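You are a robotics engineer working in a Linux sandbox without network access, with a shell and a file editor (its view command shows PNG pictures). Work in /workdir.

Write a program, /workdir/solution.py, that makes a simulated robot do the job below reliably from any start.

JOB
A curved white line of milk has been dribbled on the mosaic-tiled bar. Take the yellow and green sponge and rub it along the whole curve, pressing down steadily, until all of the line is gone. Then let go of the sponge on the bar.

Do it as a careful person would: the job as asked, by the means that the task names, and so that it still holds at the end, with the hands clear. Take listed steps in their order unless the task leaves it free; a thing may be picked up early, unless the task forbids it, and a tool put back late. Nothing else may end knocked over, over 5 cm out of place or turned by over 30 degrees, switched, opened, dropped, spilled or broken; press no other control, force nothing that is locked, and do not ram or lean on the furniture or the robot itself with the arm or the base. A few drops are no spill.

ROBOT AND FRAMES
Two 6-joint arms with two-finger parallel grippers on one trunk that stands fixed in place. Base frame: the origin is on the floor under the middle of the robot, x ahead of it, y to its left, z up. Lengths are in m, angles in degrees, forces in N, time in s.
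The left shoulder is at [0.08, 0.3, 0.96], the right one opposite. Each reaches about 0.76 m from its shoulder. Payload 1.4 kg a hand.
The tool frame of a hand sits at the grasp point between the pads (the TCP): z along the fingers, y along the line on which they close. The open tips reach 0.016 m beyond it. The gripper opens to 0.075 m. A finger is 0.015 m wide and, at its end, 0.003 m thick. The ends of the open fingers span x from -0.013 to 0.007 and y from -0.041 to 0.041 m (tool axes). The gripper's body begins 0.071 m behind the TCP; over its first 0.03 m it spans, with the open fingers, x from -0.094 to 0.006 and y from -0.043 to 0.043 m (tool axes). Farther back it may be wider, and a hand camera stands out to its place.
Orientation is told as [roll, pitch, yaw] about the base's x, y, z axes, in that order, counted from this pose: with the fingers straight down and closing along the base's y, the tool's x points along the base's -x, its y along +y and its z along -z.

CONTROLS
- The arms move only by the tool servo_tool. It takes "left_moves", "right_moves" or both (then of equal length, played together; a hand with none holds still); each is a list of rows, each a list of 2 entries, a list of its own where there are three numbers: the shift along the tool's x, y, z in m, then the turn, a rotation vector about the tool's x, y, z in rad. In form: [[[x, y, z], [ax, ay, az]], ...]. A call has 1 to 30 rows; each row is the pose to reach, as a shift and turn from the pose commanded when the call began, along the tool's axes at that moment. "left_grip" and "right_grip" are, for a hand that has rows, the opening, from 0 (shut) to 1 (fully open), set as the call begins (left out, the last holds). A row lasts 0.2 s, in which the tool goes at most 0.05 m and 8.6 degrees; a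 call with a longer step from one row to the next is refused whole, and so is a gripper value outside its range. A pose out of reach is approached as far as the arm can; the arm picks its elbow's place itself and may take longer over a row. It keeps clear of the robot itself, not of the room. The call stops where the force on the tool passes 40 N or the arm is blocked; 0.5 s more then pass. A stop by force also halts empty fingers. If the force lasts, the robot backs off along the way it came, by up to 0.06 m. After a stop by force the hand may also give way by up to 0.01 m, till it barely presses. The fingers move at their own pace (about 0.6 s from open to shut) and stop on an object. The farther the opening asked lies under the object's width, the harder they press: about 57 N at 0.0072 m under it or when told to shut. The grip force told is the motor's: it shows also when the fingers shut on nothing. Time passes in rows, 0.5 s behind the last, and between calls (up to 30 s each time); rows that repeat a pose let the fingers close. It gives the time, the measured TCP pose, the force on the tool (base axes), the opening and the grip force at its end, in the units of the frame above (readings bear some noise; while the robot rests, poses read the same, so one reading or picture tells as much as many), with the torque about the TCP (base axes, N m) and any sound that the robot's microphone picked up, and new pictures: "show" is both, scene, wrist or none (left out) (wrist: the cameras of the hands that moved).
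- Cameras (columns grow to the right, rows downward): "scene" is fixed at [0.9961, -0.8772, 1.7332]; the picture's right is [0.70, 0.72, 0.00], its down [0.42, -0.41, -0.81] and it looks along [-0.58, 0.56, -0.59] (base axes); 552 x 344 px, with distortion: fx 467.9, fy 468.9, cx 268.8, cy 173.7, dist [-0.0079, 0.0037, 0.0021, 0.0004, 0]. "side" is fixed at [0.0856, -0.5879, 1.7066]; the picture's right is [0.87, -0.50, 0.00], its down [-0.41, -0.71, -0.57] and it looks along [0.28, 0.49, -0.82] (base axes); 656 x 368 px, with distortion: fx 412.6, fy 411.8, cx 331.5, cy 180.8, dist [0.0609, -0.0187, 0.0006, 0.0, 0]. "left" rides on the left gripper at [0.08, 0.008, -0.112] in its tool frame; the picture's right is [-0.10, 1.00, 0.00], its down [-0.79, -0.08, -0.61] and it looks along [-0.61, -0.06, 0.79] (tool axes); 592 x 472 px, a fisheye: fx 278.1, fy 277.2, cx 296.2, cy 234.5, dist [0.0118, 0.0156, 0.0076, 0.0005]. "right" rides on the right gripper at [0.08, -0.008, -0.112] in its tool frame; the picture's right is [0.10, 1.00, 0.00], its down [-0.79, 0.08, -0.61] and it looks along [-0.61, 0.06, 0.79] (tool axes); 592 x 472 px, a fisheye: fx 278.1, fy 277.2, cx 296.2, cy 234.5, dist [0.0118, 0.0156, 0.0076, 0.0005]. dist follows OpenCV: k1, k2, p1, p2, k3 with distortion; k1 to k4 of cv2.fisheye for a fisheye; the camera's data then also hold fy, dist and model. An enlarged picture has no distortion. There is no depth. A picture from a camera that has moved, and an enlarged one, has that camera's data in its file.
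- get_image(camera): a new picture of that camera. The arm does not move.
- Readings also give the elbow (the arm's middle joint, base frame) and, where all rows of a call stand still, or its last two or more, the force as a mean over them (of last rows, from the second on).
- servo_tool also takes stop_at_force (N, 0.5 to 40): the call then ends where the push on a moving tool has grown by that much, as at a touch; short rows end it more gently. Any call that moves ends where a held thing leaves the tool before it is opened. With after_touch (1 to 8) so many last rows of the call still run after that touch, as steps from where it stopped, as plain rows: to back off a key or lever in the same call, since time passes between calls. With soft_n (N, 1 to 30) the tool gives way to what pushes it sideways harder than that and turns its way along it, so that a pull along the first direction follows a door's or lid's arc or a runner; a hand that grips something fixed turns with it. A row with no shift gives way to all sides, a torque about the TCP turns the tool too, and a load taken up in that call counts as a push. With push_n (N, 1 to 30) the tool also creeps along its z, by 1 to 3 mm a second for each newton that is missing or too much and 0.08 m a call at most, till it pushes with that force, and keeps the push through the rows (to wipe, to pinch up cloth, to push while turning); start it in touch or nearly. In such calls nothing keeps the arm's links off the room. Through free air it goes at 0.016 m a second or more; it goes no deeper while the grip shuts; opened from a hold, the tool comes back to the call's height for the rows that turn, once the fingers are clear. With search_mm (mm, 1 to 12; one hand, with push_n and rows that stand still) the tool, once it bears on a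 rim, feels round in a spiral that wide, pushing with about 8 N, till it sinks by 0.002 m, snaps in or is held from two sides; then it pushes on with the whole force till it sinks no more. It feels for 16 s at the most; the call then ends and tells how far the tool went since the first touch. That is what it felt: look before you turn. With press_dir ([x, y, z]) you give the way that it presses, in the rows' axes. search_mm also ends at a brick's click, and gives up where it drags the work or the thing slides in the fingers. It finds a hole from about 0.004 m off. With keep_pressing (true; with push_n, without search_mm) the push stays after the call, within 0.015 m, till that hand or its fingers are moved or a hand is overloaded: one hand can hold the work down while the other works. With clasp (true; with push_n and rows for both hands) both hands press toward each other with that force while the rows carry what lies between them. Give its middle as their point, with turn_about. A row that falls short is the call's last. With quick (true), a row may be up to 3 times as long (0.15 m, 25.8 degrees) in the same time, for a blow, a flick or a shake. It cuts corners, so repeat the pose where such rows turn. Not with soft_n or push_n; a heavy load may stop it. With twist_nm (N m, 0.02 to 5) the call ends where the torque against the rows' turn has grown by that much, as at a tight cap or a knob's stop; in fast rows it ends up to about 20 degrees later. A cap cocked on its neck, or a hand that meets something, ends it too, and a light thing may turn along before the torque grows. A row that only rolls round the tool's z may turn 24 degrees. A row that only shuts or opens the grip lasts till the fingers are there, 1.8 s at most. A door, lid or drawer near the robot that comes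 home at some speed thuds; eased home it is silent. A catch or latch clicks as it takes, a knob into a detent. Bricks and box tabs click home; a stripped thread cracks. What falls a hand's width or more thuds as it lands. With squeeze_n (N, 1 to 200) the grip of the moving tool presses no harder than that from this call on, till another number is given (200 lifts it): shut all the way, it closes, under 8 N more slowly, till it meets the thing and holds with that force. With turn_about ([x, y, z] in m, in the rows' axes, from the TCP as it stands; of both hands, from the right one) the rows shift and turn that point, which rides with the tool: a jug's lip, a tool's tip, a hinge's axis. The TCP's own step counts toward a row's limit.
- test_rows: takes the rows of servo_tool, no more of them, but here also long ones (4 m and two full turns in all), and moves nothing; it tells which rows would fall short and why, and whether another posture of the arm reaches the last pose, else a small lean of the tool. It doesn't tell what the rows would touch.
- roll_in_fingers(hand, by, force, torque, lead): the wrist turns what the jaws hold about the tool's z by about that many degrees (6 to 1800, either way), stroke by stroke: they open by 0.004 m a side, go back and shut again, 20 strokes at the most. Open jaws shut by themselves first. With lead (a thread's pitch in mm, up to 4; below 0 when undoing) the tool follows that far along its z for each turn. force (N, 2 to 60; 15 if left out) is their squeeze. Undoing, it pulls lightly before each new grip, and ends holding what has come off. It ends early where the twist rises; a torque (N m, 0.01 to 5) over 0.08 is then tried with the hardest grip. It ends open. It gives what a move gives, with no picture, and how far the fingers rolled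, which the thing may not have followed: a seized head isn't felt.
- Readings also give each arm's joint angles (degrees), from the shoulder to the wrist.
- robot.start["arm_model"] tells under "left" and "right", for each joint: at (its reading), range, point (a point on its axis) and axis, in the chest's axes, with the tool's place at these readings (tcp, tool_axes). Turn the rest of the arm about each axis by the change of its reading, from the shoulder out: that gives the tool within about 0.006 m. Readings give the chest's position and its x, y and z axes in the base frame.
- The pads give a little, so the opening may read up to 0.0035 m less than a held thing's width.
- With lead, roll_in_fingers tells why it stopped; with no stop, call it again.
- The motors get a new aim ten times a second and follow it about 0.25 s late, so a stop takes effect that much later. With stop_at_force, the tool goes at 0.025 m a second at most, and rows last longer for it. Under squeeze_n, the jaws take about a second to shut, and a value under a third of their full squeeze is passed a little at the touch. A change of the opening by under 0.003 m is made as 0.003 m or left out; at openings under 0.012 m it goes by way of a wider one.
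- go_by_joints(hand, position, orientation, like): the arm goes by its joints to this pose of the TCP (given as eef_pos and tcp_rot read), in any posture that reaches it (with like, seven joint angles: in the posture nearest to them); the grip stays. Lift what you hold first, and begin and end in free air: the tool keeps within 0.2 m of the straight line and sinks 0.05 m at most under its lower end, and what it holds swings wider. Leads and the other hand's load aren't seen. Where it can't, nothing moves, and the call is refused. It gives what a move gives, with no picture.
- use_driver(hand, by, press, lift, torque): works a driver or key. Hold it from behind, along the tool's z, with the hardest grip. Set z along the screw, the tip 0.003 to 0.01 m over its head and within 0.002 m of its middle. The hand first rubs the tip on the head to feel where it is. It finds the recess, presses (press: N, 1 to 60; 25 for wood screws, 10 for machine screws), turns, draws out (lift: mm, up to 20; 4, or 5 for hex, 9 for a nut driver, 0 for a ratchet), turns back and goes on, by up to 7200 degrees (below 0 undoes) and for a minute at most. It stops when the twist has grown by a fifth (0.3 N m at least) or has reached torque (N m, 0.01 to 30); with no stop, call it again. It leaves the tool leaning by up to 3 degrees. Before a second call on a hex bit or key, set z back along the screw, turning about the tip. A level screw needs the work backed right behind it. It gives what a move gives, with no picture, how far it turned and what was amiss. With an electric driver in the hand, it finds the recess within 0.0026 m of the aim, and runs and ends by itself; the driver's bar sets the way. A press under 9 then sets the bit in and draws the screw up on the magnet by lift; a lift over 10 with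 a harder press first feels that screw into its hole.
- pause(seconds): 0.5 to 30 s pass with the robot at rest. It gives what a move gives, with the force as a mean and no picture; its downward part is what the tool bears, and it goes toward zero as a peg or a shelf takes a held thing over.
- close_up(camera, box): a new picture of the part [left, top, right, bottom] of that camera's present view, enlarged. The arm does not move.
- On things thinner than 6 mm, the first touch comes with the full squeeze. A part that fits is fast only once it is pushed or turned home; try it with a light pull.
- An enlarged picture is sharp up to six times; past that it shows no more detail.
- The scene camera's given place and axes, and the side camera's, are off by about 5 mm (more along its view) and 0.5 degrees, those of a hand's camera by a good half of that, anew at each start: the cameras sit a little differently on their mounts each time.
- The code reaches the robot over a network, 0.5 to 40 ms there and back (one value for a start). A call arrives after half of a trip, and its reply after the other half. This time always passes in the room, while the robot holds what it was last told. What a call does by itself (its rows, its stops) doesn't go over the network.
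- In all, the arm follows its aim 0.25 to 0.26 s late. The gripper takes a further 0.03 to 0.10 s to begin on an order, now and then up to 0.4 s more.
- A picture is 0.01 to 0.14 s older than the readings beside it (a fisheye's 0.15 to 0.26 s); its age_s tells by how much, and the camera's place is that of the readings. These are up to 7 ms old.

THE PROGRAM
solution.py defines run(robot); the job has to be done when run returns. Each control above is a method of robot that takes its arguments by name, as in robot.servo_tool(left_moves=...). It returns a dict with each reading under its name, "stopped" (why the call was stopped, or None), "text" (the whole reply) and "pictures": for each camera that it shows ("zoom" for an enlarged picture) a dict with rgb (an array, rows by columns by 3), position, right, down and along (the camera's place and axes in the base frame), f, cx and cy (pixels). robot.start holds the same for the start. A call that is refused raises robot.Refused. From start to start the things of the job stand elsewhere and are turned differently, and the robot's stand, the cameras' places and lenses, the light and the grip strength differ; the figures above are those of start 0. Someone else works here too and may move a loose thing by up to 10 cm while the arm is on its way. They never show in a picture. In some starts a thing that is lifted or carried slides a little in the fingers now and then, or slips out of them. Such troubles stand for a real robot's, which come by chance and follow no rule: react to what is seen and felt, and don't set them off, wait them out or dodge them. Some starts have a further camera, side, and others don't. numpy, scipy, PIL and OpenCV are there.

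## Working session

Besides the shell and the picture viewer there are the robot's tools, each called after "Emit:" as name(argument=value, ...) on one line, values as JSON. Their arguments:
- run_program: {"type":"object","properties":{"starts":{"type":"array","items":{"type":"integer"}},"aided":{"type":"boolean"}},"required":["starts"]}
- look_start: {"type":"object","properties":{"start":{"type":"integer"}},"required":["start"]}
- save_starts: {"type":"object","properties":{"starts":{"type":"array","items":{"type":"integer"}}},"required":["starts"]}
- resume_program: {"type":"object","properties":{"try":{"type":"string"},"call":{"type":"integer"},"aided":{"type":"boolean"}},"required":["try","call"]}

Start 0 reads:
clock: 0.0
left_eef_pos: [0.3066, 0.2982, 1.0332]
left_tcp_rot: [-0.3, -0.3, -0.4]
left_ft_force: [0.0, -0.3, 0.8]
left_ft_torque: [-0.02, -0.03, 0.0]
left_grip_width: 0.0751
left_grasp_force: 0.2
left_joint angles: [0.2, 4.8, 0.0, 87.4, 87.5, 89.7, -0.2]
left_elbow: [0.1021, 0.2999, 1.223]
right_eef_pos: [0.238, -0.4615, 1.0341]
right_tcp_rot: [0.0, -0.4, -0.4]
right_ft_force: [-0.4, -0.8, -0.9]
right_ft_torque: [-0.01, 0.0, 0.01]
right_grip_width: 0.0751
right_grasp_force: 0.0
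right_joint angles: [-36.2, 1.3, 0.0, 90.8, 87.5, 89.8, -35.9]
right_elbow: [0.0811, -0.3152, 1.2241]
chest position: [0.0001, -0.0, 0.96]
chest axes: [[1.0, 0.0, 0.0], [0.0, 1.0, 0.0], [0.0, 0.0, 1.0]]
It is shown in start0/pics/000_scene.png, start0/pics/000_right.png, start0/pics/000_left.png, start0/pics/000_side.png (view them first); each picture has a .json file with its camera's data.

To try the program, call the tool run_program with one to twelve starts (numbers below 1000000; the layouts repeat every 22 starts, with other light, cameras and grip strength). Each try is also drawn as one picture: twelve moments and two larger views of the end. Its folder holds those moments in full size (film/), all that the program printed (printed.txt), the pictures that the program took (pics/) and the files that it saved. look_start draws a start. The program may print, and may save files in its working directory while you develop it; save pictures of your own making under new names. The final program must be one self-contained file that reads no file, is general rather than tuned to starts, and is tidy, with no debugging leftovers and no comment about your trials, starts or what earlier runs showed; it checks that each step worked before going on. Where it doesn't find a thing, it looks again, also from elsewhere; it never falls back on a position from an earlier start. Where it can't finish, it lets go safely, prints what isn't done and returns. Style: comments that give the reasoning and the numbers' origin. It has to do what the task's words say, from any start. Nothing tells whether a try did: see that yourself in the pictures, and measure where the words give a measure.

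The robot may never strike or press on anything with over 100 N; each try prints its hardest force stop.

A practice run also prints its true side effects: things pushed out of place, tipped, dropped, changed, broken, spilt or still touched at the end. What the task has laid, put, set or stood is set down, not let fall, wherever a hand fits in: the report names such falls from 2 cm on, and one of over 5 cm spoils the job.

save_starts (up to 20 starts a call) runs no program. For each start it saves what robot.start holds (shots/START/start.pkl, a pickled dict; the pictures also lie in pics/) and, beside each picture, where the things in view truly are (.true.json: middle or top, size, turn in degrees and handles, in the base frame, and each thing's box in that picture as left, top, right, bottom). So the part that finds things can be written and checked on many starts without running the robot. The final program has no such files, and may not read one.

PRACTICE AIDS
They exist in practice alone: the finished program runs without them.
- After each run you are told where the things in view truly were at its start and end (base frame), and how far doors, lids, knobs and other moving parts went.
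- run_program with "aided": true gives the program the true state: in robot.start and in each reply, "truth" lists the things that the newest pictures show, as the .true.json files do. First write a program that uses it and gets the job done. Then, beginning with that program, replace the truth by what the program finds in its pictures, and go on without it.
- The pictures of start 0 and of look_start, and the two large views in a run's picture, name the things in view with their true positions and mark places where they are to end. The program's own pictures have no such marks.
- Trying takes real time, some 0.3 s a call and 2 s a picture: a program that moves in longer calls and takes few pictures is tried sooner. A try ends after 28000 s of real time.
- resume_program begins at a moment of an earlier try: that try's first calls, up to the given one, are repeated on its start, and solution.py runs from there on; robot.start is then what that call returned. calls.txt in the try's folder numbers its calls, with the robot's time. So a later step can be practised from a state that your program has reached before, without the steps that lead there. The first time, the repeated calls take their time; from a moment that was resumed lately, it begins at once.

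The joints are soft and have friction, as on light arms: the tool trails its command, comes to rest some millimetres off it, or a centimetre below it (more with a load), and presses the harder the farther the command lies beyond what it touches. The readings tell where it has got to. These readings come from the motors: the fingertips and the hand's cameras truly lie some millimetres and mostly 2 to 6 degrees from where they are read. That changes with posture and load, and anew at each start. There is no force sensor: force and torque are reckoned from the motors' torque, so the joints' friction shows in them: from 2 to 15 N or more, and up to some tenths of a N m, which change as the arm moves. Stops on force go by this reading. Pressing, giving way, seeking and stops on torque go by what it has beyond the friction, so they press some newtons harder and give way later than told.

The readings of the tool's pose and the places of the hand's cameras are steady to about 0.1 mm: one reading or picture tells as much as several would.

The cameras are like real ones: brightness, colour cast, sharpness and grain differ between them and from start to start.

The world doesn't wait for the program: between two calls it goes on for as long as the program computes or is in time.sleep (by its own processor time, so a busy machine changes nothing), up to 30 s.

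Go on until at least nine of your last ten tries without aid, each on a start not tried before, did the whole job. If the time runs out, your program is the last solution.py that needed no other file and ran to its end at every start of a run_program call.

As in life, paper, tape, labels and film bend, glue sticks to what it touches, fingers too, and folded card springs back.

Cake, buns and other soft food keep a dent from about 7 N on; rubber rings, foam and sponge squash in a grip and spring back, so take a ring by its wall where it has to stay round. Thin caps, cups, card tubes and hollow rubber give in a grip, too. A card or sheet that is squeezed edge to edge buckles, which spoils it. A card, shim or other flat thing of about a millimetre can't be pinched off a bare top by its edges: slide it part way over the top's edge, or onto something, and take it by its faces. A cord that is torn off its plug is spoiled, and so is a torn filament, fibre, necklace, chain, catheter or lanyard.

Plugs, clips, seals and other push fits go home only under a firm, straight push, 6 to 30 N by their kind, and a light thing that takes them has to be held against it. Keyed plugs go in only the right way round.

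```bash
cd /workdir; ls -laR . | head -60; nproc; python3 -c "import cv2, scipy, numpy; print(cv2.__version__, scipy.__version__, numpy.__version__)"; python3 --version
```

```text
.:
total 16
drwxr-xr-x  4 agent agent 4096 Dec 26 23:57 .
drwxr-xr-x 22 root  root  4096 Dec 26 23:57 ..
drwxr-xr-x  2 agent agent 4096 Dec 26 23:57 pics
drwxr-xr-x  3 agent agent 4096 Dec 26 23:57 start0

./pics:
total 8
drwxr-xr-x 2 agent agent 4096 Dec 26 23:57 .
drwxr-xr-x 4 agent agent 4096 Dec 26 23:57 ..

./start0:
total 12
drwxr-xr-x 3 agent agent 4096 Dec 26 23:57 .
drwxr-xr-x 4 agent agent 4096 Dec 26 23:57 ..
drwxr-xr-x 2 agent agent 4096 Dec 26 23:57 pics

./start0/pics:
total 1588
drwxr-xr-x 2 agent agent   4096 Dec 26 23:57 .
drwxr-xr-x 3 agent agent   4096 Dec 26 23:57 ..
-rw-r--r-- 1 agent agent    274 Jan  1  1970 000_left.json
-rw-r--r-- 1 agent agent 438893 Jan  1  1970 000_left.png
-rw-r--r-- 1 agent agent    275 Jan  1  1970 000_right.json
-rw-r--r-- 1 agent agent 409676 Jan  1  1970 000_right.png
-rw-r--r-- 1 agent agent    275 Jan  1  1970 000_scene.json
-rw-r--r-- 1 agent agent 333965 Jan  1  1970 000_scene.png
-rw-r--r-- 1 agent agent    271 Jan  1  1970 000_side.json
-rw-r--r-- 1 agent agent 408116 Jan  1  1970 000_side.png
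2
4.12.0 1.16.1 2.3.5
Python 3.13.15
```

View /workdir/start0/pics/000_scene.png

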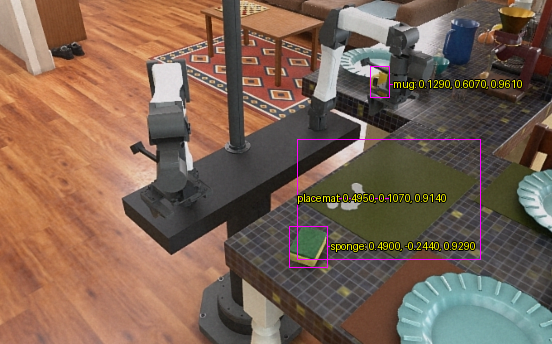

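View /workdir/start0/pics/000_right.png

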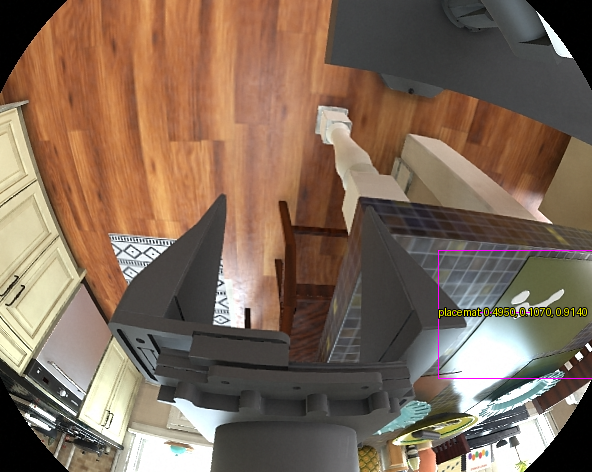

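View /workdir/start0/pics/000_left.png

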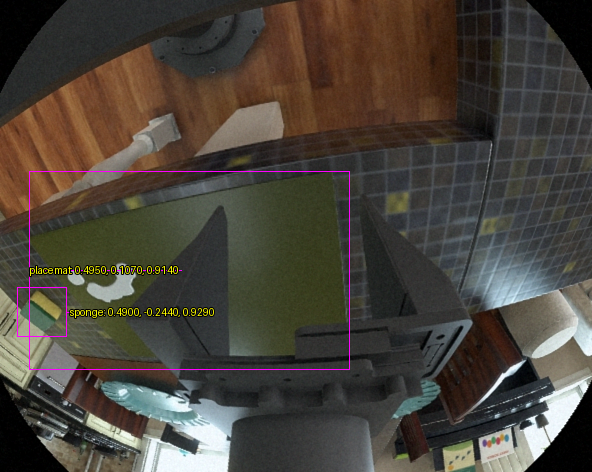

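View /workdir/start0/pics/000_side.png

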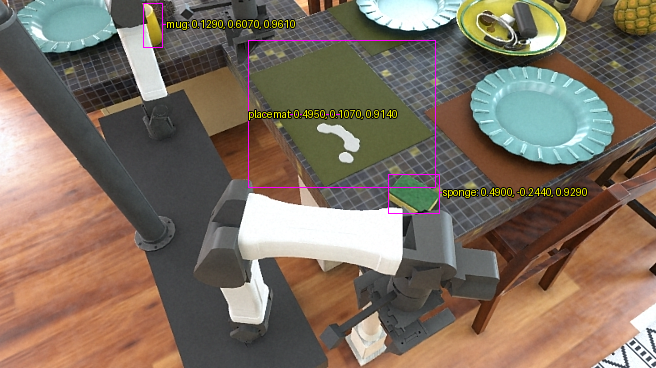

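Emit:
save_starts(starts=[0,1,2,3,4,5,6,7,8,9,10,11,12,13,14,15,16,17,18,19])

```text
shots/0: start.pkl, pics/000_scene.true.json, pics/000_right.true.json, pics/000_left.true.json, pics/000_side.true.json
shots/1: start.pkl, pics/000_scene.true.json, pics/000_right.true.json, pics/000_left.true.json, pics/000_side.true.json
shots/2: start.pkl, pics/000_scene.true.json, pics/000_right.true.json, pics/000_left.true.json, pics/000_side.true.json
shots/3: start.pkl, pics/000_scene.true.json, pics/000_right.true.json, pics/000_left.true.json, pics/000_side.true.json
shots/4: start.pkl, pics/000_scene.true.json, pics/000_right.true.json, pics/000_left.true.json, pics/000_side.true.json
shots/5: start.pkl, pics/000_scene.true.json, pics/000_right.true.json, pics/000_left.true.json, pics/000_side.true.json
shots/6: start.pkl, pics/000_scene.true.json, pics/000_right.true.json, pics/000_left.true.json, pics/000_side.true.json
shots/7: start.pkl, pics/000_scene.true.json, pics/000_right.true.json, pics/000_left.true.json, pics/000_side.true.json
shots/8: start.pkl, pics/000_scene.true.json, pics/000_right.true.json, pics/000_left.true.json, pics/000_side.true.json
shots/9: start.pkl, pics/000_scene.true.json, pics/000_right.true.json, pics/000_left.true.json, pics/000_side.true.json
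shots/10: start.pkl, pics/000_scene.true.json, pics/000_right.true.json, pics/000_left.true.json, pics/000_side.true.json
shots/11: start.pkl, pics/000_scene.true.json, pics/000_right.true.json, pics/000_left.true.json, pics/000_side.true.json
shots/12: start.pkl, pics/000_scene.true.json, pics/000_right.true.json, pics/000_left.true.json, pics/000_side.true.json
shots/13: start.pkl, pics/000_scene.true.json, pics/000_right.true.json, pics/000_left.true.json, pics/000_side.true.json
shots/14: start.pkl, pics/000_scene.true.json, pics/000_right.true.json, pics/000_left.true.json, pics/000_side.true.json
shots/15: start.pkl, pics/000_scene.true.json, pics/000_right.true.json, pics/000_left.true.json, pics/000_side.true.json
shots/16: start.pkl, pics/000_scene.true.json, pics/000_right.true.json, pics/000_left.true.json, pics/000_side.true.json
shots/17: start.pkl, pics/000_scene.true.json, pics/000_right.true.json, pics/000_left.true.json, pics/000_side.true.json
shots/18: start.pkl, pics/000_scene.true.json, pics/000_right.true.json, pics/000_left.true.json, pics/000_side.true.json
shots/19: start.pkl, pics/000_scene.true.json, pics/000_right.true.json, pics/000_left.true.json, pics/000_side.true.json
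```

```bash
cd /workdir; cat start0/pics/*.json; ls -R shots | head -40
```

```text
{"position": [0.2255, 0.3072, 1.1437], "right": [0.1044, 0.9946, -0.004], "down": [0.7825, -0.0796, 0.6175], "along": [0.6139, -0.0676, -0.7865], "f": 278.1, "cx": 296.2, "cy": 234.5, "fy": 277.2, "dist": [0.0118, 0.0156, 0.0076, 0.0005], "model": "fisheye", "age_s": 0.213}{"position": [0.1567, -0.4681, 1.1455], "right": [-0.0922, 0.9957, -0.0007], "down": [0.7828, 0.0729, 0.6179], "along": [0.6154, 0.0564, -0.7862], "f": 278.1, "cx": 296.2, "cy": 234.5, "fy": 277.2, "dist": [0.0118, 0.0156, 0.0076, 0.0005], "model": "fisheye", "age_s": 0.206}{"position": [0.9961, -0.8772, 1.7332], "right": [0.6979, 0.7162, 0.0], "down": [0.4205, -0.4097, -0.8095], "along": [-0.5798, 0.565, -0.5871], "f": 467.9, "cx": 268.8, "cy": 173.7, "fy": 468.9, "dist": [-0.0079, 0.0037, 0.0021, 0.0004, 0], "model": "radial", "age_s": 0.051}{"position": [0.0856, -0.5879, 1.7066], "right": [0.8672, -0.498, 0.0], "down": [-0.4092, -0.7125, -0.57], "along": [0.2839, 0.4943, -0.8216], "f": 412.6, "cx": 331.5, "cy": 180.8, "fy": 411.8, "dist": [0.0609, -0.0187, 0.0006, 0.0, 0], "model": "radial", "age_s": 0.043}shots:
0
1
10
11
12
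13
14
15
16
17
18
19
2
3
4
5
6
7
8
9

shots/0:
pics
start.pkl

shots/0/pics:
000_left.json
000_left.png
000_left.true.json
000_right.json
000_right.png
000_right.true.json
000_scene.json
000_scene.png
000_scene.true.json
000_side.json
000_side.png
000_side.true.json
```

Emit:
save_starts(starts=[20,21,22,23,24,25,26,27,28,29,30,31,32,33,34,35,36,37,38,39])

```text
shots/20: start.pkl, pics/000_scene.true.json, pics/000_right.true.json, pics/000_left.true.json, pics/000_side.true.json
shots/21: start.pkl, pics/000_scene.true.json, pics/000_right.true.json, pics/000_left.true.json, pics/000_side.true.json
shots/22: start.pkl, pics/000_scene.true.json, pics/000_right.true.json, pics/000_left.true.json, pics/000_side.true.json
shots/23: start.pkl, pics/000_scene.true.json, pics/000_right.true.json, pics/000_left.true.json, pics/000_side.true.json
shots/24: start.pkl, pics/000_scene.true.json, pics/000_right.true.json, pics/000_left.true.json, pics/000_side.true.json
shots/25: start.pkl, pics/000_scene.true.json, pics/000_right.true.json, pics/000_left.true.json, pics/000_side.true.json
shots/26: start.pkl, pics/000_scene.true.json, pics/000_right.true.json, pics/000_left.true.json, pics/000_side.true.json
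shots/27: start.pkl, pics/000_scene.true.json, pics/000_right.true.json, pics/000_left.true.json, pics/000_side.true.json
shots/28: start.pkl, pics/000_scene.true.json, pics/000_right.true.json, pics/000_left.true.json, pics/000_side.true.json
shots/29: start.pkl, pics/000_scene.true.json, pics/000_right.true.json, pics/000_left.true.json, pics/000_side.true.json
shots/30: start.pkl, pics/000_scene.true.json, pics/000_right.true.json, pics/000_left.true.json, pics/000_side.true.json
shots/31: start.pkl, pics/000_scene.true.json, pics/000_right.true.json, pics/000_left.true.json, pics/000_side.true.json
shots/32: start.pkl, pics/000_scene.true.json, pics/000_right.true.json, pics/000_left.true.json, pics/000_side.true.json
shots/33: start.pkl, pics/000_scene.true.json, pics/000_right.true.json, pics/000_left.true.json, pics/000_side.true.json
shots/34: start.pkl, pics/000_scene.true.json, pics/000_right.true.json, pics/000_left.true.json, pics/000_side.true.json
shots/35: start.pkl, pics/000_scene.true.json, pics/000_right.true.json, pics/000_left.true.json, pics/000_side.true.json
shots/36: start.pkl, pics/000_scene.true.json, pics/000_right.true.json, pics/000_left.true.json, pics/000_side.true.json
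shots/37: start.pkl, pics/000_scene.true.json, pics/000_right.true.json, pics/000_left.true.json, pics/000_side.true.json
shots/38: start.pkl, pics/000_scene.true.json, pics/000_right.true.json, pics/000_left.true.json, pics/000_side.true.json
shots/39: start.pkl, pics/000_scene.true.json, pics/000_right.true.json, pics/000_left.true.json, pics/000_side.true.json
```

```bash
cd /workdir; cat shots/0/pics/000_scene.true.json; echo; python3 -c "
import pickle
d=pickle.load(open('shots/0/start.pkl','rb'))
for k,v in d.items():
    if k=='pictures':
        for c,p in v.items(): print(c,{a:(b.shape if a=='rgb' else b) for a,b in p.items()})
    else: print(k,repr(v))
"
```

```text
{"time_s": 0.0, "things": [{"name": "sponge", "centre": [0.49, -0.244, 0.929], "corners": [[0.534, -0.275, 0.916], [0.502, -0.191, 0.93], [0.446, -0.213, 0.916], [0.478, -0.297, 0.916]], "top_z": 0.945, "box": [289, 226, 327, 267]}, {"name": "placemat", "centre": [0.495, 0.107, 0.914], "size": [0.445, 0.32, 0.003], "yaw": -90.0, "tilt": 0, "foot_top_z": [0.913, 0.916], "box": [297, 139, 480, 259]}, {"name": "mug", "centre": [0.129, 0.607, 0.961], "size": [0.117, 0.084, 0.095], "yaw": -130.0, "tilt": 0, "foot_top_z": [0.913, 1.008], "box": [370, 66, 389, 97]}]}
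stopped None
text 'clock: 0.0\nleft_eef_pos: [0.3066, 0.2982, 1.0332]\nleft_tcp_rot: [-0.3, -0.3, -0.4]\nleft_ft_force: [0.0, -0.3, 0.8]\nleft_ft_torque: [-0.02, -0.03, 0.0]\nleft_grip_width: 0.0751\nleft_grasp_force: 0.2\nleft_joint angles: [0.2, 4.8, 0.0, 87.4, 87.5, 89.7, -0.2]\nleft_elbow: [0.1021, 0.2999, 1.223]\nright_eef_pos: [0.238, -0.4615, 1.0341]\nright_tcp_rot: [0.0, -0.4, -0.4]\nright_ft_force: [-0.4, -0.8, -0.9]\nright_ft_torque: [-0.01, 0.0, 0.01]\nright_grip_width: 0.0751\nright_grasp_force: 0.0\nright_joint angles: [-36.2, 1.3, 0.0, 90.8, 87.5, 89.8, -35.9]\nright_elbow: [0.0811, -0.3152, 1.2241]\nchest position: [0.0001, -0.0, 0.96]\nchest axes: [[1.0, 0.0, 0.0], [0.0, 1.0, 0.0], [0.0, 0.0, 1.0]]'
clock 0.0
left_eef_pos [0.3066, 0.2982, 1.0332]
left_tcp_rot [-0.3, -0.3, -0.4]
left_ft_force [0.0, -0.3, 0.8]
left_ft_torque [-0.02, -0.03, 0.0]
left_grip_width 0.0751
left_grasp_force 0.2
left_joint angles [0.2, 4.8, 0.0, 87.4, 87.5, 89.7, -0.2]
left_elbow [0.1021, 0.2999, 1.223]
right_eef_pos [0.238, -0.4615, 1.0341]
right_tcp_rot [0.0, -0.4, -0.4]
right_ft_force [-0.4, -0.8, -0.9]
right_ft_torque [-0.01, 0.0, 0.01]
right_grip_width 0.0751
right_grasp_force 0.0
right_joint angles [-36.2, 1.3, 0.0, 90.8, 87.5, 89.8, -35.9]
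right_elbow [0.0811, -0.3152, 1.2241]
chest position [0.0001, -0.0, 0.96]
chest axes [[1.0, 0.0, 0.0], [0.0, 1.0, 0.0], [0.0, 0.0, 1.0]]
scene {'position': array([ 0.9961, -0.8772,  1.7332]), 'right': array([0.6979, 0.7162, 0.    ]), 'down': array([ 0.4205, -0.4097, -0.8095]), 'along': array([-0.5798,  0.565 , -0.5871]), 'f': 467.9, 'cx': 268.8, 'cy': 173.7, 'fy': 468.9, 'dist': array([-0.0079,  0.0037,  0.0021,  0.0004,  0.    ]), 'model': 'radial', 'age_s': 0.051, 'rgb': (344, 552, 3)}
right {'position': array([ 0.1567, -0.4681,  1.1455]), 'right': array([-9.220e-02,  9.957e-01, -7.000e-04]), 'down': array([0.7828, 0.0729, 0.6179]), 'along': array([ 0.6154,  0.0564, -0.7862]), 'f': 278.1, 'cx': 296.2, 'cy': 234.5, 'fy': 277.2, 'dist': array([0.0118, 0.0156, 0.0076, 0.0005]), 'model': 'fisheye', 'age_s': 0.206, 'rgb': (472, 592, 3)}
left {'position': array([0.2255, 0.3072, 1.1437]), 'right': array([ 0.1044,  0.9946, -0.004 ]), 'down': array([ 0.7825, -0.0796,  0.6175]), 'along': array([ 0.6139, -0.0676, -0.7865]), 'f': 278.1, 'cx': 296.2, 'cy': 234.5, 'fy': 277.2, 'dist': array([0.0118, 0.0156, 0.0076, 0.0005]), 'model': 'fisheye', 'age_s': 0.213, 'rgb': (472, 592, 3)}
side {'position': array([ 0.0856, -0.5879,  1.7066]), 'right': array([ 0.8672, -0.498 ,  0.    ]), 'down': array([-0.4092, -0.7125, -0.57  ]), 'along': array([ 0.2839,  0.4943, -0.8216]), 'f': 412.6, 'cx': 331.5, 'cy': 180.8, 'fy': 411.8, 'dist': array([ 0.0609, -0.0187,  0.0006,  0.    ,  0.    ]), 'model': 'radial', 'age_s': 0.043, 'rgb': (368, 656, 3)}
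arm_model {'left': {'at': [0.24, 4.78, 0.0, 87.39, 87.51, 89.69, -0.18], 'range': [[-148.0, 173.0], [-88.0, 118.0], [0.0, 0.0], [2.0, 175.0], [-88.0, 88.0], [2.0, 178.0], [-118.0, 118.0]], 'point': [[0.06, 0.3, -0.0409], [0.08, 0.2999, 0.0], [0.08, 0.2999, 0.0], [0.102, 0.2998, 0.2631], [0.3491, 0.2988, 0.3138], [0.389, 0.2986, 0.24], [0.3497, 0.2986, 0.2045]], 'axis': [[0.0, 0.0, -1.0], [0.0042, 1.0, 0.0], [0.0, 0.0, 0.0], [0.0042, 1.0, 0.0], [0.0042, 1.0, 0.0], [1.0, -0.0042, 0.0056], [-0.0056, 0.0055, 1.0]], 'slides': [False, False, False, False, False, False, False], 'tcp': [0.3064, 0.2982, 0.0732], 'tool_axes': [[-1.0, 0.0073, -0.0056], [0.0073, 1.0, -0.0054], [0.0056, -0.0055, -1.0]]}, 'right': {'at': [-36.24, 1.35, 0.0, 90.77, 87.54, 89.79, -35.87], 'range': [[-148.0, 173.0], [-88.0, 118.0], [0.0, 0.0], [2.0, 175.0], [-88.0, 88.0], [2.0, 178.0], [-118.0, 118.0]], 'point': [[0.06, -0.3, -0.0409], [0.0761, -0.3118, 0.0], [0.0761, -0.3118, 0.0], [0.0811, -0.3155, 0.2639], [0.2804, -0.4615, 0.3148], [0.3126, -0.4852, 0.2411], [0.281, -0.4618, 0.2055]], 'axis': [[0.0, 0.0, 1.0], [0.5912, 0.8065, 0.0], [0.0, 0.0, 0.0], [0.5912, 0.8065, 0.0], [0.5912, 0.8065, 0.0], [-0.8065, 0.5912, -0.0059], [0.007, -0.0005, -1.0]], 'slides': [False, False, False, False, False, False, False], 'tcp': [0.2379, -0.4616, 0.0742], 'tool_axes': [[-1.0, 0.0065, -0.007], [0.0065, 1.0, -0.0004], [0.007, -0.0005, -1.0]]}}
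```

```bash
cd /workdir; cat > sheet.py <<'E'
import sys,cv2,numpy as np,os
cam=sys.argv[1]; ids=[int(a) for a in sys.argv[3:]]
ims=[]
for i in ids:
    p=f'shots/{i}/pics/000_{cam}.png'
    im=cv2.imread(p) if os.path.exists(p) else np.zeros((344,552,3),np.uint8)
    im=cv2.resize(im,(552,344)); cv2.putText(im,str(i),(5,25),0,0.9,(255,255,255),2); ims.append(im)
while len(ims)%3: ims.append(ims[0]*0)
cv2.imwrite(sys.argv[2],np.vstack([np.hstack(ims[k:k+3]) for k in range(0,len(ims),3)]))
E
mkdir -p v; python3 sheet.py scene v/a.png $(seq 0 11); python3 sheet.py scene v/b.png $(seq 12 23); python3 - <<'E'
import pickle,json
for i in range(40):
    d=pickle.load(open(f'shots/{i}/start.pkl','rb'))
    T={}
    for c in d['pictures']:
        for t in json.load(open(f'shots/{i}/pics/000_{c}.true.json'))['things']: T[t['name']]=t
    s=T.get('sponge',{})
    print(i,list(d['pictures']),d['left_eef_pos'],d['right_eef_pos'],d['pictures']['scene']['position'],s.get('centre'),s.get('top_z'),[(n,t['centre'],t.get('yaw')) for n,t in T.items() if n!='sponge'])
E
```

```text
0 ['scene', 'right', 'left', 'side'] [0.3066, 0.2982, 1.0332] [0.238, -0.4615, 1.0341] [ 0.9961 -0.8772  1.7332] [0.49, -0.244, 0.929] 0.945 [('placemat', [0.495, 0.107, 0.914], -90.0), ('mug', [0.129, 0.607, 0.961], -130.0)]
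1 ['scene', 'right', 'left', 'side'] [0.3987, 0.303, 0.885] [0.3977, -0.2992, 0.884] [0.1588 0.5041 1.5983] [0.627, -0.196, 0.929] 0.945 [('placemat', [0.645, 0.157, 0.914], -90.0)]
2 ['scene', 'right', 'left', 'side'] [0.2369, 0.4636, 1.0346] [0.3802, -0.4099, 0.8857] [-0.0227 -0.4466  1.7126] [0.594, -0.261, 0.929] 0.945 [('mug', [0.129, 0.657, 0.961], -130.0), ('coffee bean jar', [0.22, 0.79, 0.973], -90.0), ('ground coffee glass', [0.36, 0.82, 0.951], -90.0), ('placemat', [0.495, 0.157, 0.914], -90.0)]
3 ['scene', 'right', 'left', 'side'] [0.3071, 0.3003, 1.0335] [0.2367, -0.4625, 1.0347] [ 0.7002 -0.7471  1.492 ] [0.451, -0.287, 0.929] 0.945 [('placemat', [0.495, 0.057, 0.914], -90.0), ('mug', [0.129, 0.557, 0.961], -130.0), ('coffee bean jar', [0.22, 0.69, 0.973], -90.0), ('ground coffee glass', [0.36, 0.72, 0.951], -90.0)]
4 ['scene', 'right', 'left', 'side'] [0.3065, 0.3003, 0.8851] [0.3066, -0.3003, 0.8843] [ 0.0557 -0.6045  1.5657] [0.553, -0.332, 0.929] 0.945 [('placemat', [0.545, 0.107, 0.914], -90.0), ('mug', [0.179, 0.607, 0.961], -130.0), ('coffee bean jar', [0.27, 0.74, 0.973], -90.0)]
5 ['scene', 'right', 'left', 'side'] [0.3078, 0.3, 0.8846] [0.3075, -0.3002, 0.8841] [0.1981 0.5785 1.5923] [0.571, -0.225, 0.929] 0.945 [('placemat', [0.545, 0.157, 0.914], -90.0)]
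6 ['scene', 'right', 'left', 'side'] [0.3065, 0.2981, 1.0337] [0.2376, -0.4611, 1.0341] [-0.0545 -0.6593  2.0594] [0.421, -0.213, 0.929] 0.945 [('mug', [0.129, 0.557, 0.961], -130.0), ('placemat', [0.495, 0.057, 0.914], -90.0), ('coffee bean jar', [0.22, 0.69, 0.973], -90.0), ('ground coffee glass', [0.36, 0.72, 0.951], -90.0)]
7 ['scene', 'right', 'left', 'side'] [0.3061, 0.2997, 1.0331] [0.2367, -0.463, 1.0347] [ 1.0142 -0.3097  1.5364] [0.434, -0.176, 0.929] 0.945 [('placemat', [0.495, 0.107, 0.914], -90.0), ('mug', [0.129, 0.607, 0.961], -130.0)]
8 ['scene', 'right', 'left', 'side'] [0.3065, 0.3022, 1.0332] [0.2352, -0.4604, 1.0341] [ 0.0023 -0.5808  1.6799] [0.532, -0.261, 0.929] 0.945 [('placemat', [0.495, 0.107, 0.914], -90.0), ('mug', [0.129, 0.607, 0.961], -130.0)]
9 ['scene', 'right', 'left', 'side'] [0.3083, 0.2988, 0.8866] [0.3987, -0.3006, 0.8852] [ 0.2787 -0.5453  1.6584] [0.634, -0.136, 0.929] 0.945 [('placemat', [0.545, 0.257, 0.914], -90.0)]
10 ['scene', 'right', 'left', 'side'] [0.3054, 0.3011, 1.0333] [0.237, -0.4604, 1.0338] [1.1832e+00 1.0000e-04 1.5408e+00] [0.609, -0.318, 0.929] 0.945 [('placemat', [0.495, 0.107, 0.914], -90.0), ('mug', [0.129, 0.607, 0.961], -130.0)]
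11 ['scene', 'right', 'left', 'side'] [0.3065, 0.2981, 1.0331] [0.238, -0.4615, 1.0342] [-0.1298 -0.6735  2.0093] [0.425, -0.203, 0.929] 0.945 [('placemat', [0.495, 0.107, 0.914], -90.0), ('mug', [0.129, 0.607, 0.961], -130.0)]
12 ['scene', 'right', 'left', 'side'] [0.3049, 0.3024, 1.0319] [0.2373, -0.4608, 1.0336] [-0.0084 -0.4133  1.7755] [0.584, -0.277, 0.929] 0.945 [('placemat', [0.495, 0.107, 0.914], -90.0), ('mug', [0.129, 0.607, 0.961], -130.0), ('coffee bean jar', [0.22, 0.74, 0.973], -90.0)]
13 ['scene', 'right', 'left', 'side'] [0.3061, 0.3023, 1.0329] [0.2365, -0.4629, 1.0347] [ 1.191  -0.0217  1.5427] [0.623, -0.32, 0.929] 0.945 [('mug', [0.129, 0.557, 0.961], -130.0), ('placemat', [0.495, 0.057, 0.914], -90.0), ('coffee bean jar', [0.22, 0.69, 0.973], -90.0), ('ground coffee glass', [0.36, 0.72, 0.951], -90.0)]
14 ['scene', 'right', 'left', 'side'] [0.2361, 0.4631, 1.0344] [0.3752, -0.4074, 0.885] [ 0.1336 -0.5417  1.7327] [0.56, -0.071, 0.929] 0.945 [('mug', [0.129, 0.707, 0.961], -130.0), ('coffee bean jar', [0.22, 0.84, 0.973], -90.0), ('placemat', [0.495, 0.207, 0.914], -90.0), ('ground coffee glass', [0.36, 0.87, 0.951], -90.0)]
15 ['scene', 'right', 'left', 'side'] [0.3058, 0.2997, 0.8851] [0.3058, -0.3005, 0.8843] [1.1868 0.1953 1.484 ] [0.634, -0.322, 0.929] 0.945 [('placemat', [0.545, 0.057, 0.914], -90.0)]
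16 ['scene', 'right', 'left', 'side'] [0.307, 0.3027, 0.8853] [0.397, -0.303, 0.8846] [0.1526 0.5936 1.5529] [0.553, -0.024, 0.929] 0.945 [('placemat', [0.545, 0.257, 0.914], -90.0)]
17 ['scene', 'right', 'left', 'side'] [0.3048, 0.3, 1.0331] [0.2368, -0.464, 1.0343] [-0.0642 -0.3838  1.7485] [0.621, -0.293, 0.929] 0.945 [('placemat', [0.495, 0.107, 0.914], -90.0)]
18 ['scene', 'right', 'left', 'side'] [0.3066, 0.2983, 0.8844] [0.303, -0.2999, 0.884] [ 0.9832 -0.2125  1.6554] [0.522, -0.317, 0.929] 0.945 [('mug', [0.179, 0.557, 0.961], -130.0), ('placemat', [0.545, 0.057, 0.914], -90.0), ('coffee bean jar', [0.27, 0.69, 0.973], -90.0), ('ground coffee glass', [0.41, 0.72, 0.951], -90.0)]
19 ['scene', 'right', 'left', 'side'] [0.309, 0.2999, 1.0325] [0.2369, -0.4643, 1.0345] [-0.0525 -0.6546  2.0564] [0.525, -0.312, 0.929] 0.945 [('placemat', [0.495, 0.107, 0.914], -90.0), ('mug', [0.129, 0.607, 0.961], -130.0)]
20 ['scene', 'right', 'left', 'side'] [0.306, 0.2981, 1.0335] [0.2383, -0.4621, 1.0344] [0.7418 0.4829 1.6433] [0.544, -0.268, 0.929] 0.945 [('placemat', [0.495, 0.107, 0.914], -90.0), ('mug', [0.129, 0.607, 0.961], -130.0)]
21 ['scene', 'right', 'left', 'side'] [0.3061, 0.301, 0.8848] [0.3077, -0.2985, 0.8847] [ 0.8869 -0.3558  1.6311] [0.523, -0.259, 0.929] 0.945 [('placemat', [0.545, 0.107, 0.914], -90.0), ('mug', [0.179, 0.607, 0.961], -130.0), ('coffee bean jar', [0.27, 0.74, 0.973], -90.0)]
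22 ['scene', 'right', 'left', 'side'] [0.3061, 0.3024, 1.0333] [0.2379, -0.4616, 1.0341] [-0.1518 -0.3266  1.7126] [0.49, -0.244, 0.929] 0.945 [('placemat', [0.495, 0.107, 0.914], -90.0)]
23 ['scene', 'right', 'left', 'side'] [0.3978, 0.3001, 0.8845] [0.3975, -0.299, 0.8841] [0.2224 0.5106 1.6248] [0.627, -0.196, 0.929] 0.945 [('placemat', [0.645, 0.157, 0.914], -90.0), ('mug', [0.279, 0.657, 0.961], -130.0)]
24 ['scene', 'right', 'left', 'side'] [0.237, 0.4634, 1.0349] [0.3795, -0.4097, 0.8846] [0.1158 0.5925 1.7184] [0.594, -0.261, 0.929] 0.945 [('mug', [0.129, 0.657, 0.961], -130.0), ('coffee bean jar', [0.22, 0.79, 0.973], -90.0), ('ground coffee glass', [0.36, 0.82, 0.951], -90.0), ('placemat', [0.495, 0.157, 0.914], -90.0), ('teaspoon', [0.158, 0.88, 0.918], -82.0)]
25 ['scene', 'right', 'left', 'side'] [0.3077, 0.3011, 1.0333] [0.2368, -0.4624, 1.0347] [-0.1378 -0.5997  2.0476] [0.451, -0.287, 0.929] 0.945 [('mug', [0.129, 0.557, 0.961], -130.0), ('placemat', [0.495, 0.057, 0.914], -90.0), ('ground coffee glass', [0.36, 0.72, 0.951], -90.0)]
26 ['scene', 'right', 'left', 'side'] [0.3064, 0.2996, 0.8852] [0.3066, -0.3002, 0.884] [ 0.004  -0.5555  1.5765] [0.553, -0.332, 0.929] 0.945 [('placemat', [0.545, 0.107, 0.914], -90.0), ('mug', [0.179, 0.607, 0.961], -130.0), ('coffee bean jar', [0.27, 0.74, 0.973], -90.0)]
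27 ['scene', 'right', 'left', 'side'] [0.3077, 0.298, 0.885] [0.3075, -0.3001, 0.8842] [-0.0324 -0.5142  2.0008] [0.571, -0.225, 0.929] 0.945 [('placemat', [0.545, 0.157, 0.914], -90.0), ('mug', [0.179, 0.657, 0.961], -130.0)]
28 ['scene', 'right', 'left', 'side'] [0.3065, 0.2979, 1.0336] [0.2377, -0.4612, 1.034] [0.0355 0.7252 1.9122] [0.421, -0.213, 0.929] 0.945 [('mug', [0.129, 0.557, 0.961], -130.0), ('placemat', [0.495, 0.057, 0.914], -90.0), ('coffee bean jar', [0.22, 0.69, 0.973], -90.0), ('ground coffee glass', [0.36, 0.72, 0.951], -90.0)]
29 ['scene', 'right', 'left', 'side'] [0.3063, 0.3002, 1.033] [0.2367, -0.4642, 1.0343] [ 0.8266 -0.6277  1.508 ] [0.434, -0.176, 0.929] 0.945 [('placemat', [0.495, 0.107, 0.914], -90.0), ('mug', [0.129, 0.607, 0.961], -130.0)]
30 ['scene', 'right', 'left', 'side'] [0.3064, 0.3025, 1.0332] [0.236, -0.4596, 1.034] [ 0.0062 -0.569   1.691 ] [0.532, -0.261, 0.929] 0.945 [('placemat', [0.495, 0.107, 0.914], -90.0), ('mug', [0.129, 0.607, 0.961], -130.0)]
31 ['scene', 'right', 'left', 'side'] [0.308, 0.3002, 0.8851] [0.3982, -0.3009, 0.884] [0.1283 0.5167 1.6146] [0.634, -0.136, 0.929] 0.945 [('placemat', [0.545, 0.257, 0.914], -90.0)]
32 ['scene', 'right', 'left', 'side'] [0.3056, 0.298, 1.0331] [0.2369, -0.4603, 1.0337] [-0.012  -0.4905  1.7296] [0.609, -0.318, 0.929] 0.945 [('placemat', [0.495, 0.107, 0.914], -90.0), ('mug', [0.129, 0.607, 0.961], -130.0)]
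33 ['scene', 'right', 'left', 'side'] [0.3064, 0.3004, 1.033] [0.237, -0.4641, 1.0346] [ 0.5969 -0.5154  1.7529] [0.425, -0.203, 0.929] 0.945 [('placemat', [0.495, 0.107, 0.914], -90.0), ('mug', [0.129, 0.607, 0.961], -130.0)]
34 ['scene', 'right', 'left', 'side'] [0.3055, 0.2982, 1.0323] [0.2371, -0.4606, 1.0339] [ 0.0856 -0.6316  1.6815] [0.584, -0.277, 0.929] 0.945 [('placemat', [0.495, 0.107, 0.914], -90.0), ('mug', [0.129, 0.607, 0.961], -130.0)]
35 ['scene', 'right', 'left', 'side'] [0.3064, 0.298, 1.0327] [0.2378, -0.4612, 1.0345] [1.1252 0.1872 1.5638] [0.623, -0.32, 0.929] 0.945 [('mug', [0.129, 0.557, 0.961], -130.0), ('placemat', [0.495, 0.057, 0.914], -90.0), ('coffee bean jar', [0.22, 0.69, 0.973], -90.0), ('ground coffee glass', [0.36, 0.72, 0.951], -90.0)]
36 ['scene', 'right', 'left', 'side'] [0.2364, 0.4629, 1.0344] [0.3756, -0.4055, 0.8848] [0.9441 0.6213 1.5189] [0.56, -0.071, 0.929] 0.945 [('mug', [0.129, 0.707, 0.961], -130.0), ('coffee bean jar', [0.22, 0.84, 0.973], -90.0), ('placemat', [0.495, 0.207, 0.914], -90.0), ('ground coffee glass', [0.36, 0.87, 0.951], -90.0)]
37 ['scene', 'right', 'left', 'side'] [0.3059, 0.3005, 0.8851] [0.3054, -0.2997, 0.8846] [1.1226 0.0018 1.6283] [0.634, -0.322, 0.929] 0.945 [('mug', [0.179, 0.557, 0.961], -130.0), ('placemat', [0.545, 0.057, 0.914], -90.0), ('coffee bean jar', [0.27, 0.69, 0.973], -90.0), ('ground coffee glass', [0.41, 0.72, 0.951], -90.0)]
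38 ['scene', 'right', 'left', 'side'] [0.3065, 0.2976, 0.8851] [0.3973, -0.2972, 0.8844] [0.1661 0.5231 1.6274] [0.553, -0.024, 0.929] 0.945 [('placemat', [0.545, 0.257, 0.914], -90.0)]
39 ['scene', 'right', 'left', 'side'] [0.3051, 0.3002, 1.0332] [0.2369, -0.4641, 1.0342] [1.0752 0.3327 1.5255] [0.621, -0.293, 0.929] 0.945 [('placemat', [0.495, 0.107, 0.914], -90.0), ('mug', [0.129, 0.607, 0.961], -130.0)]
```

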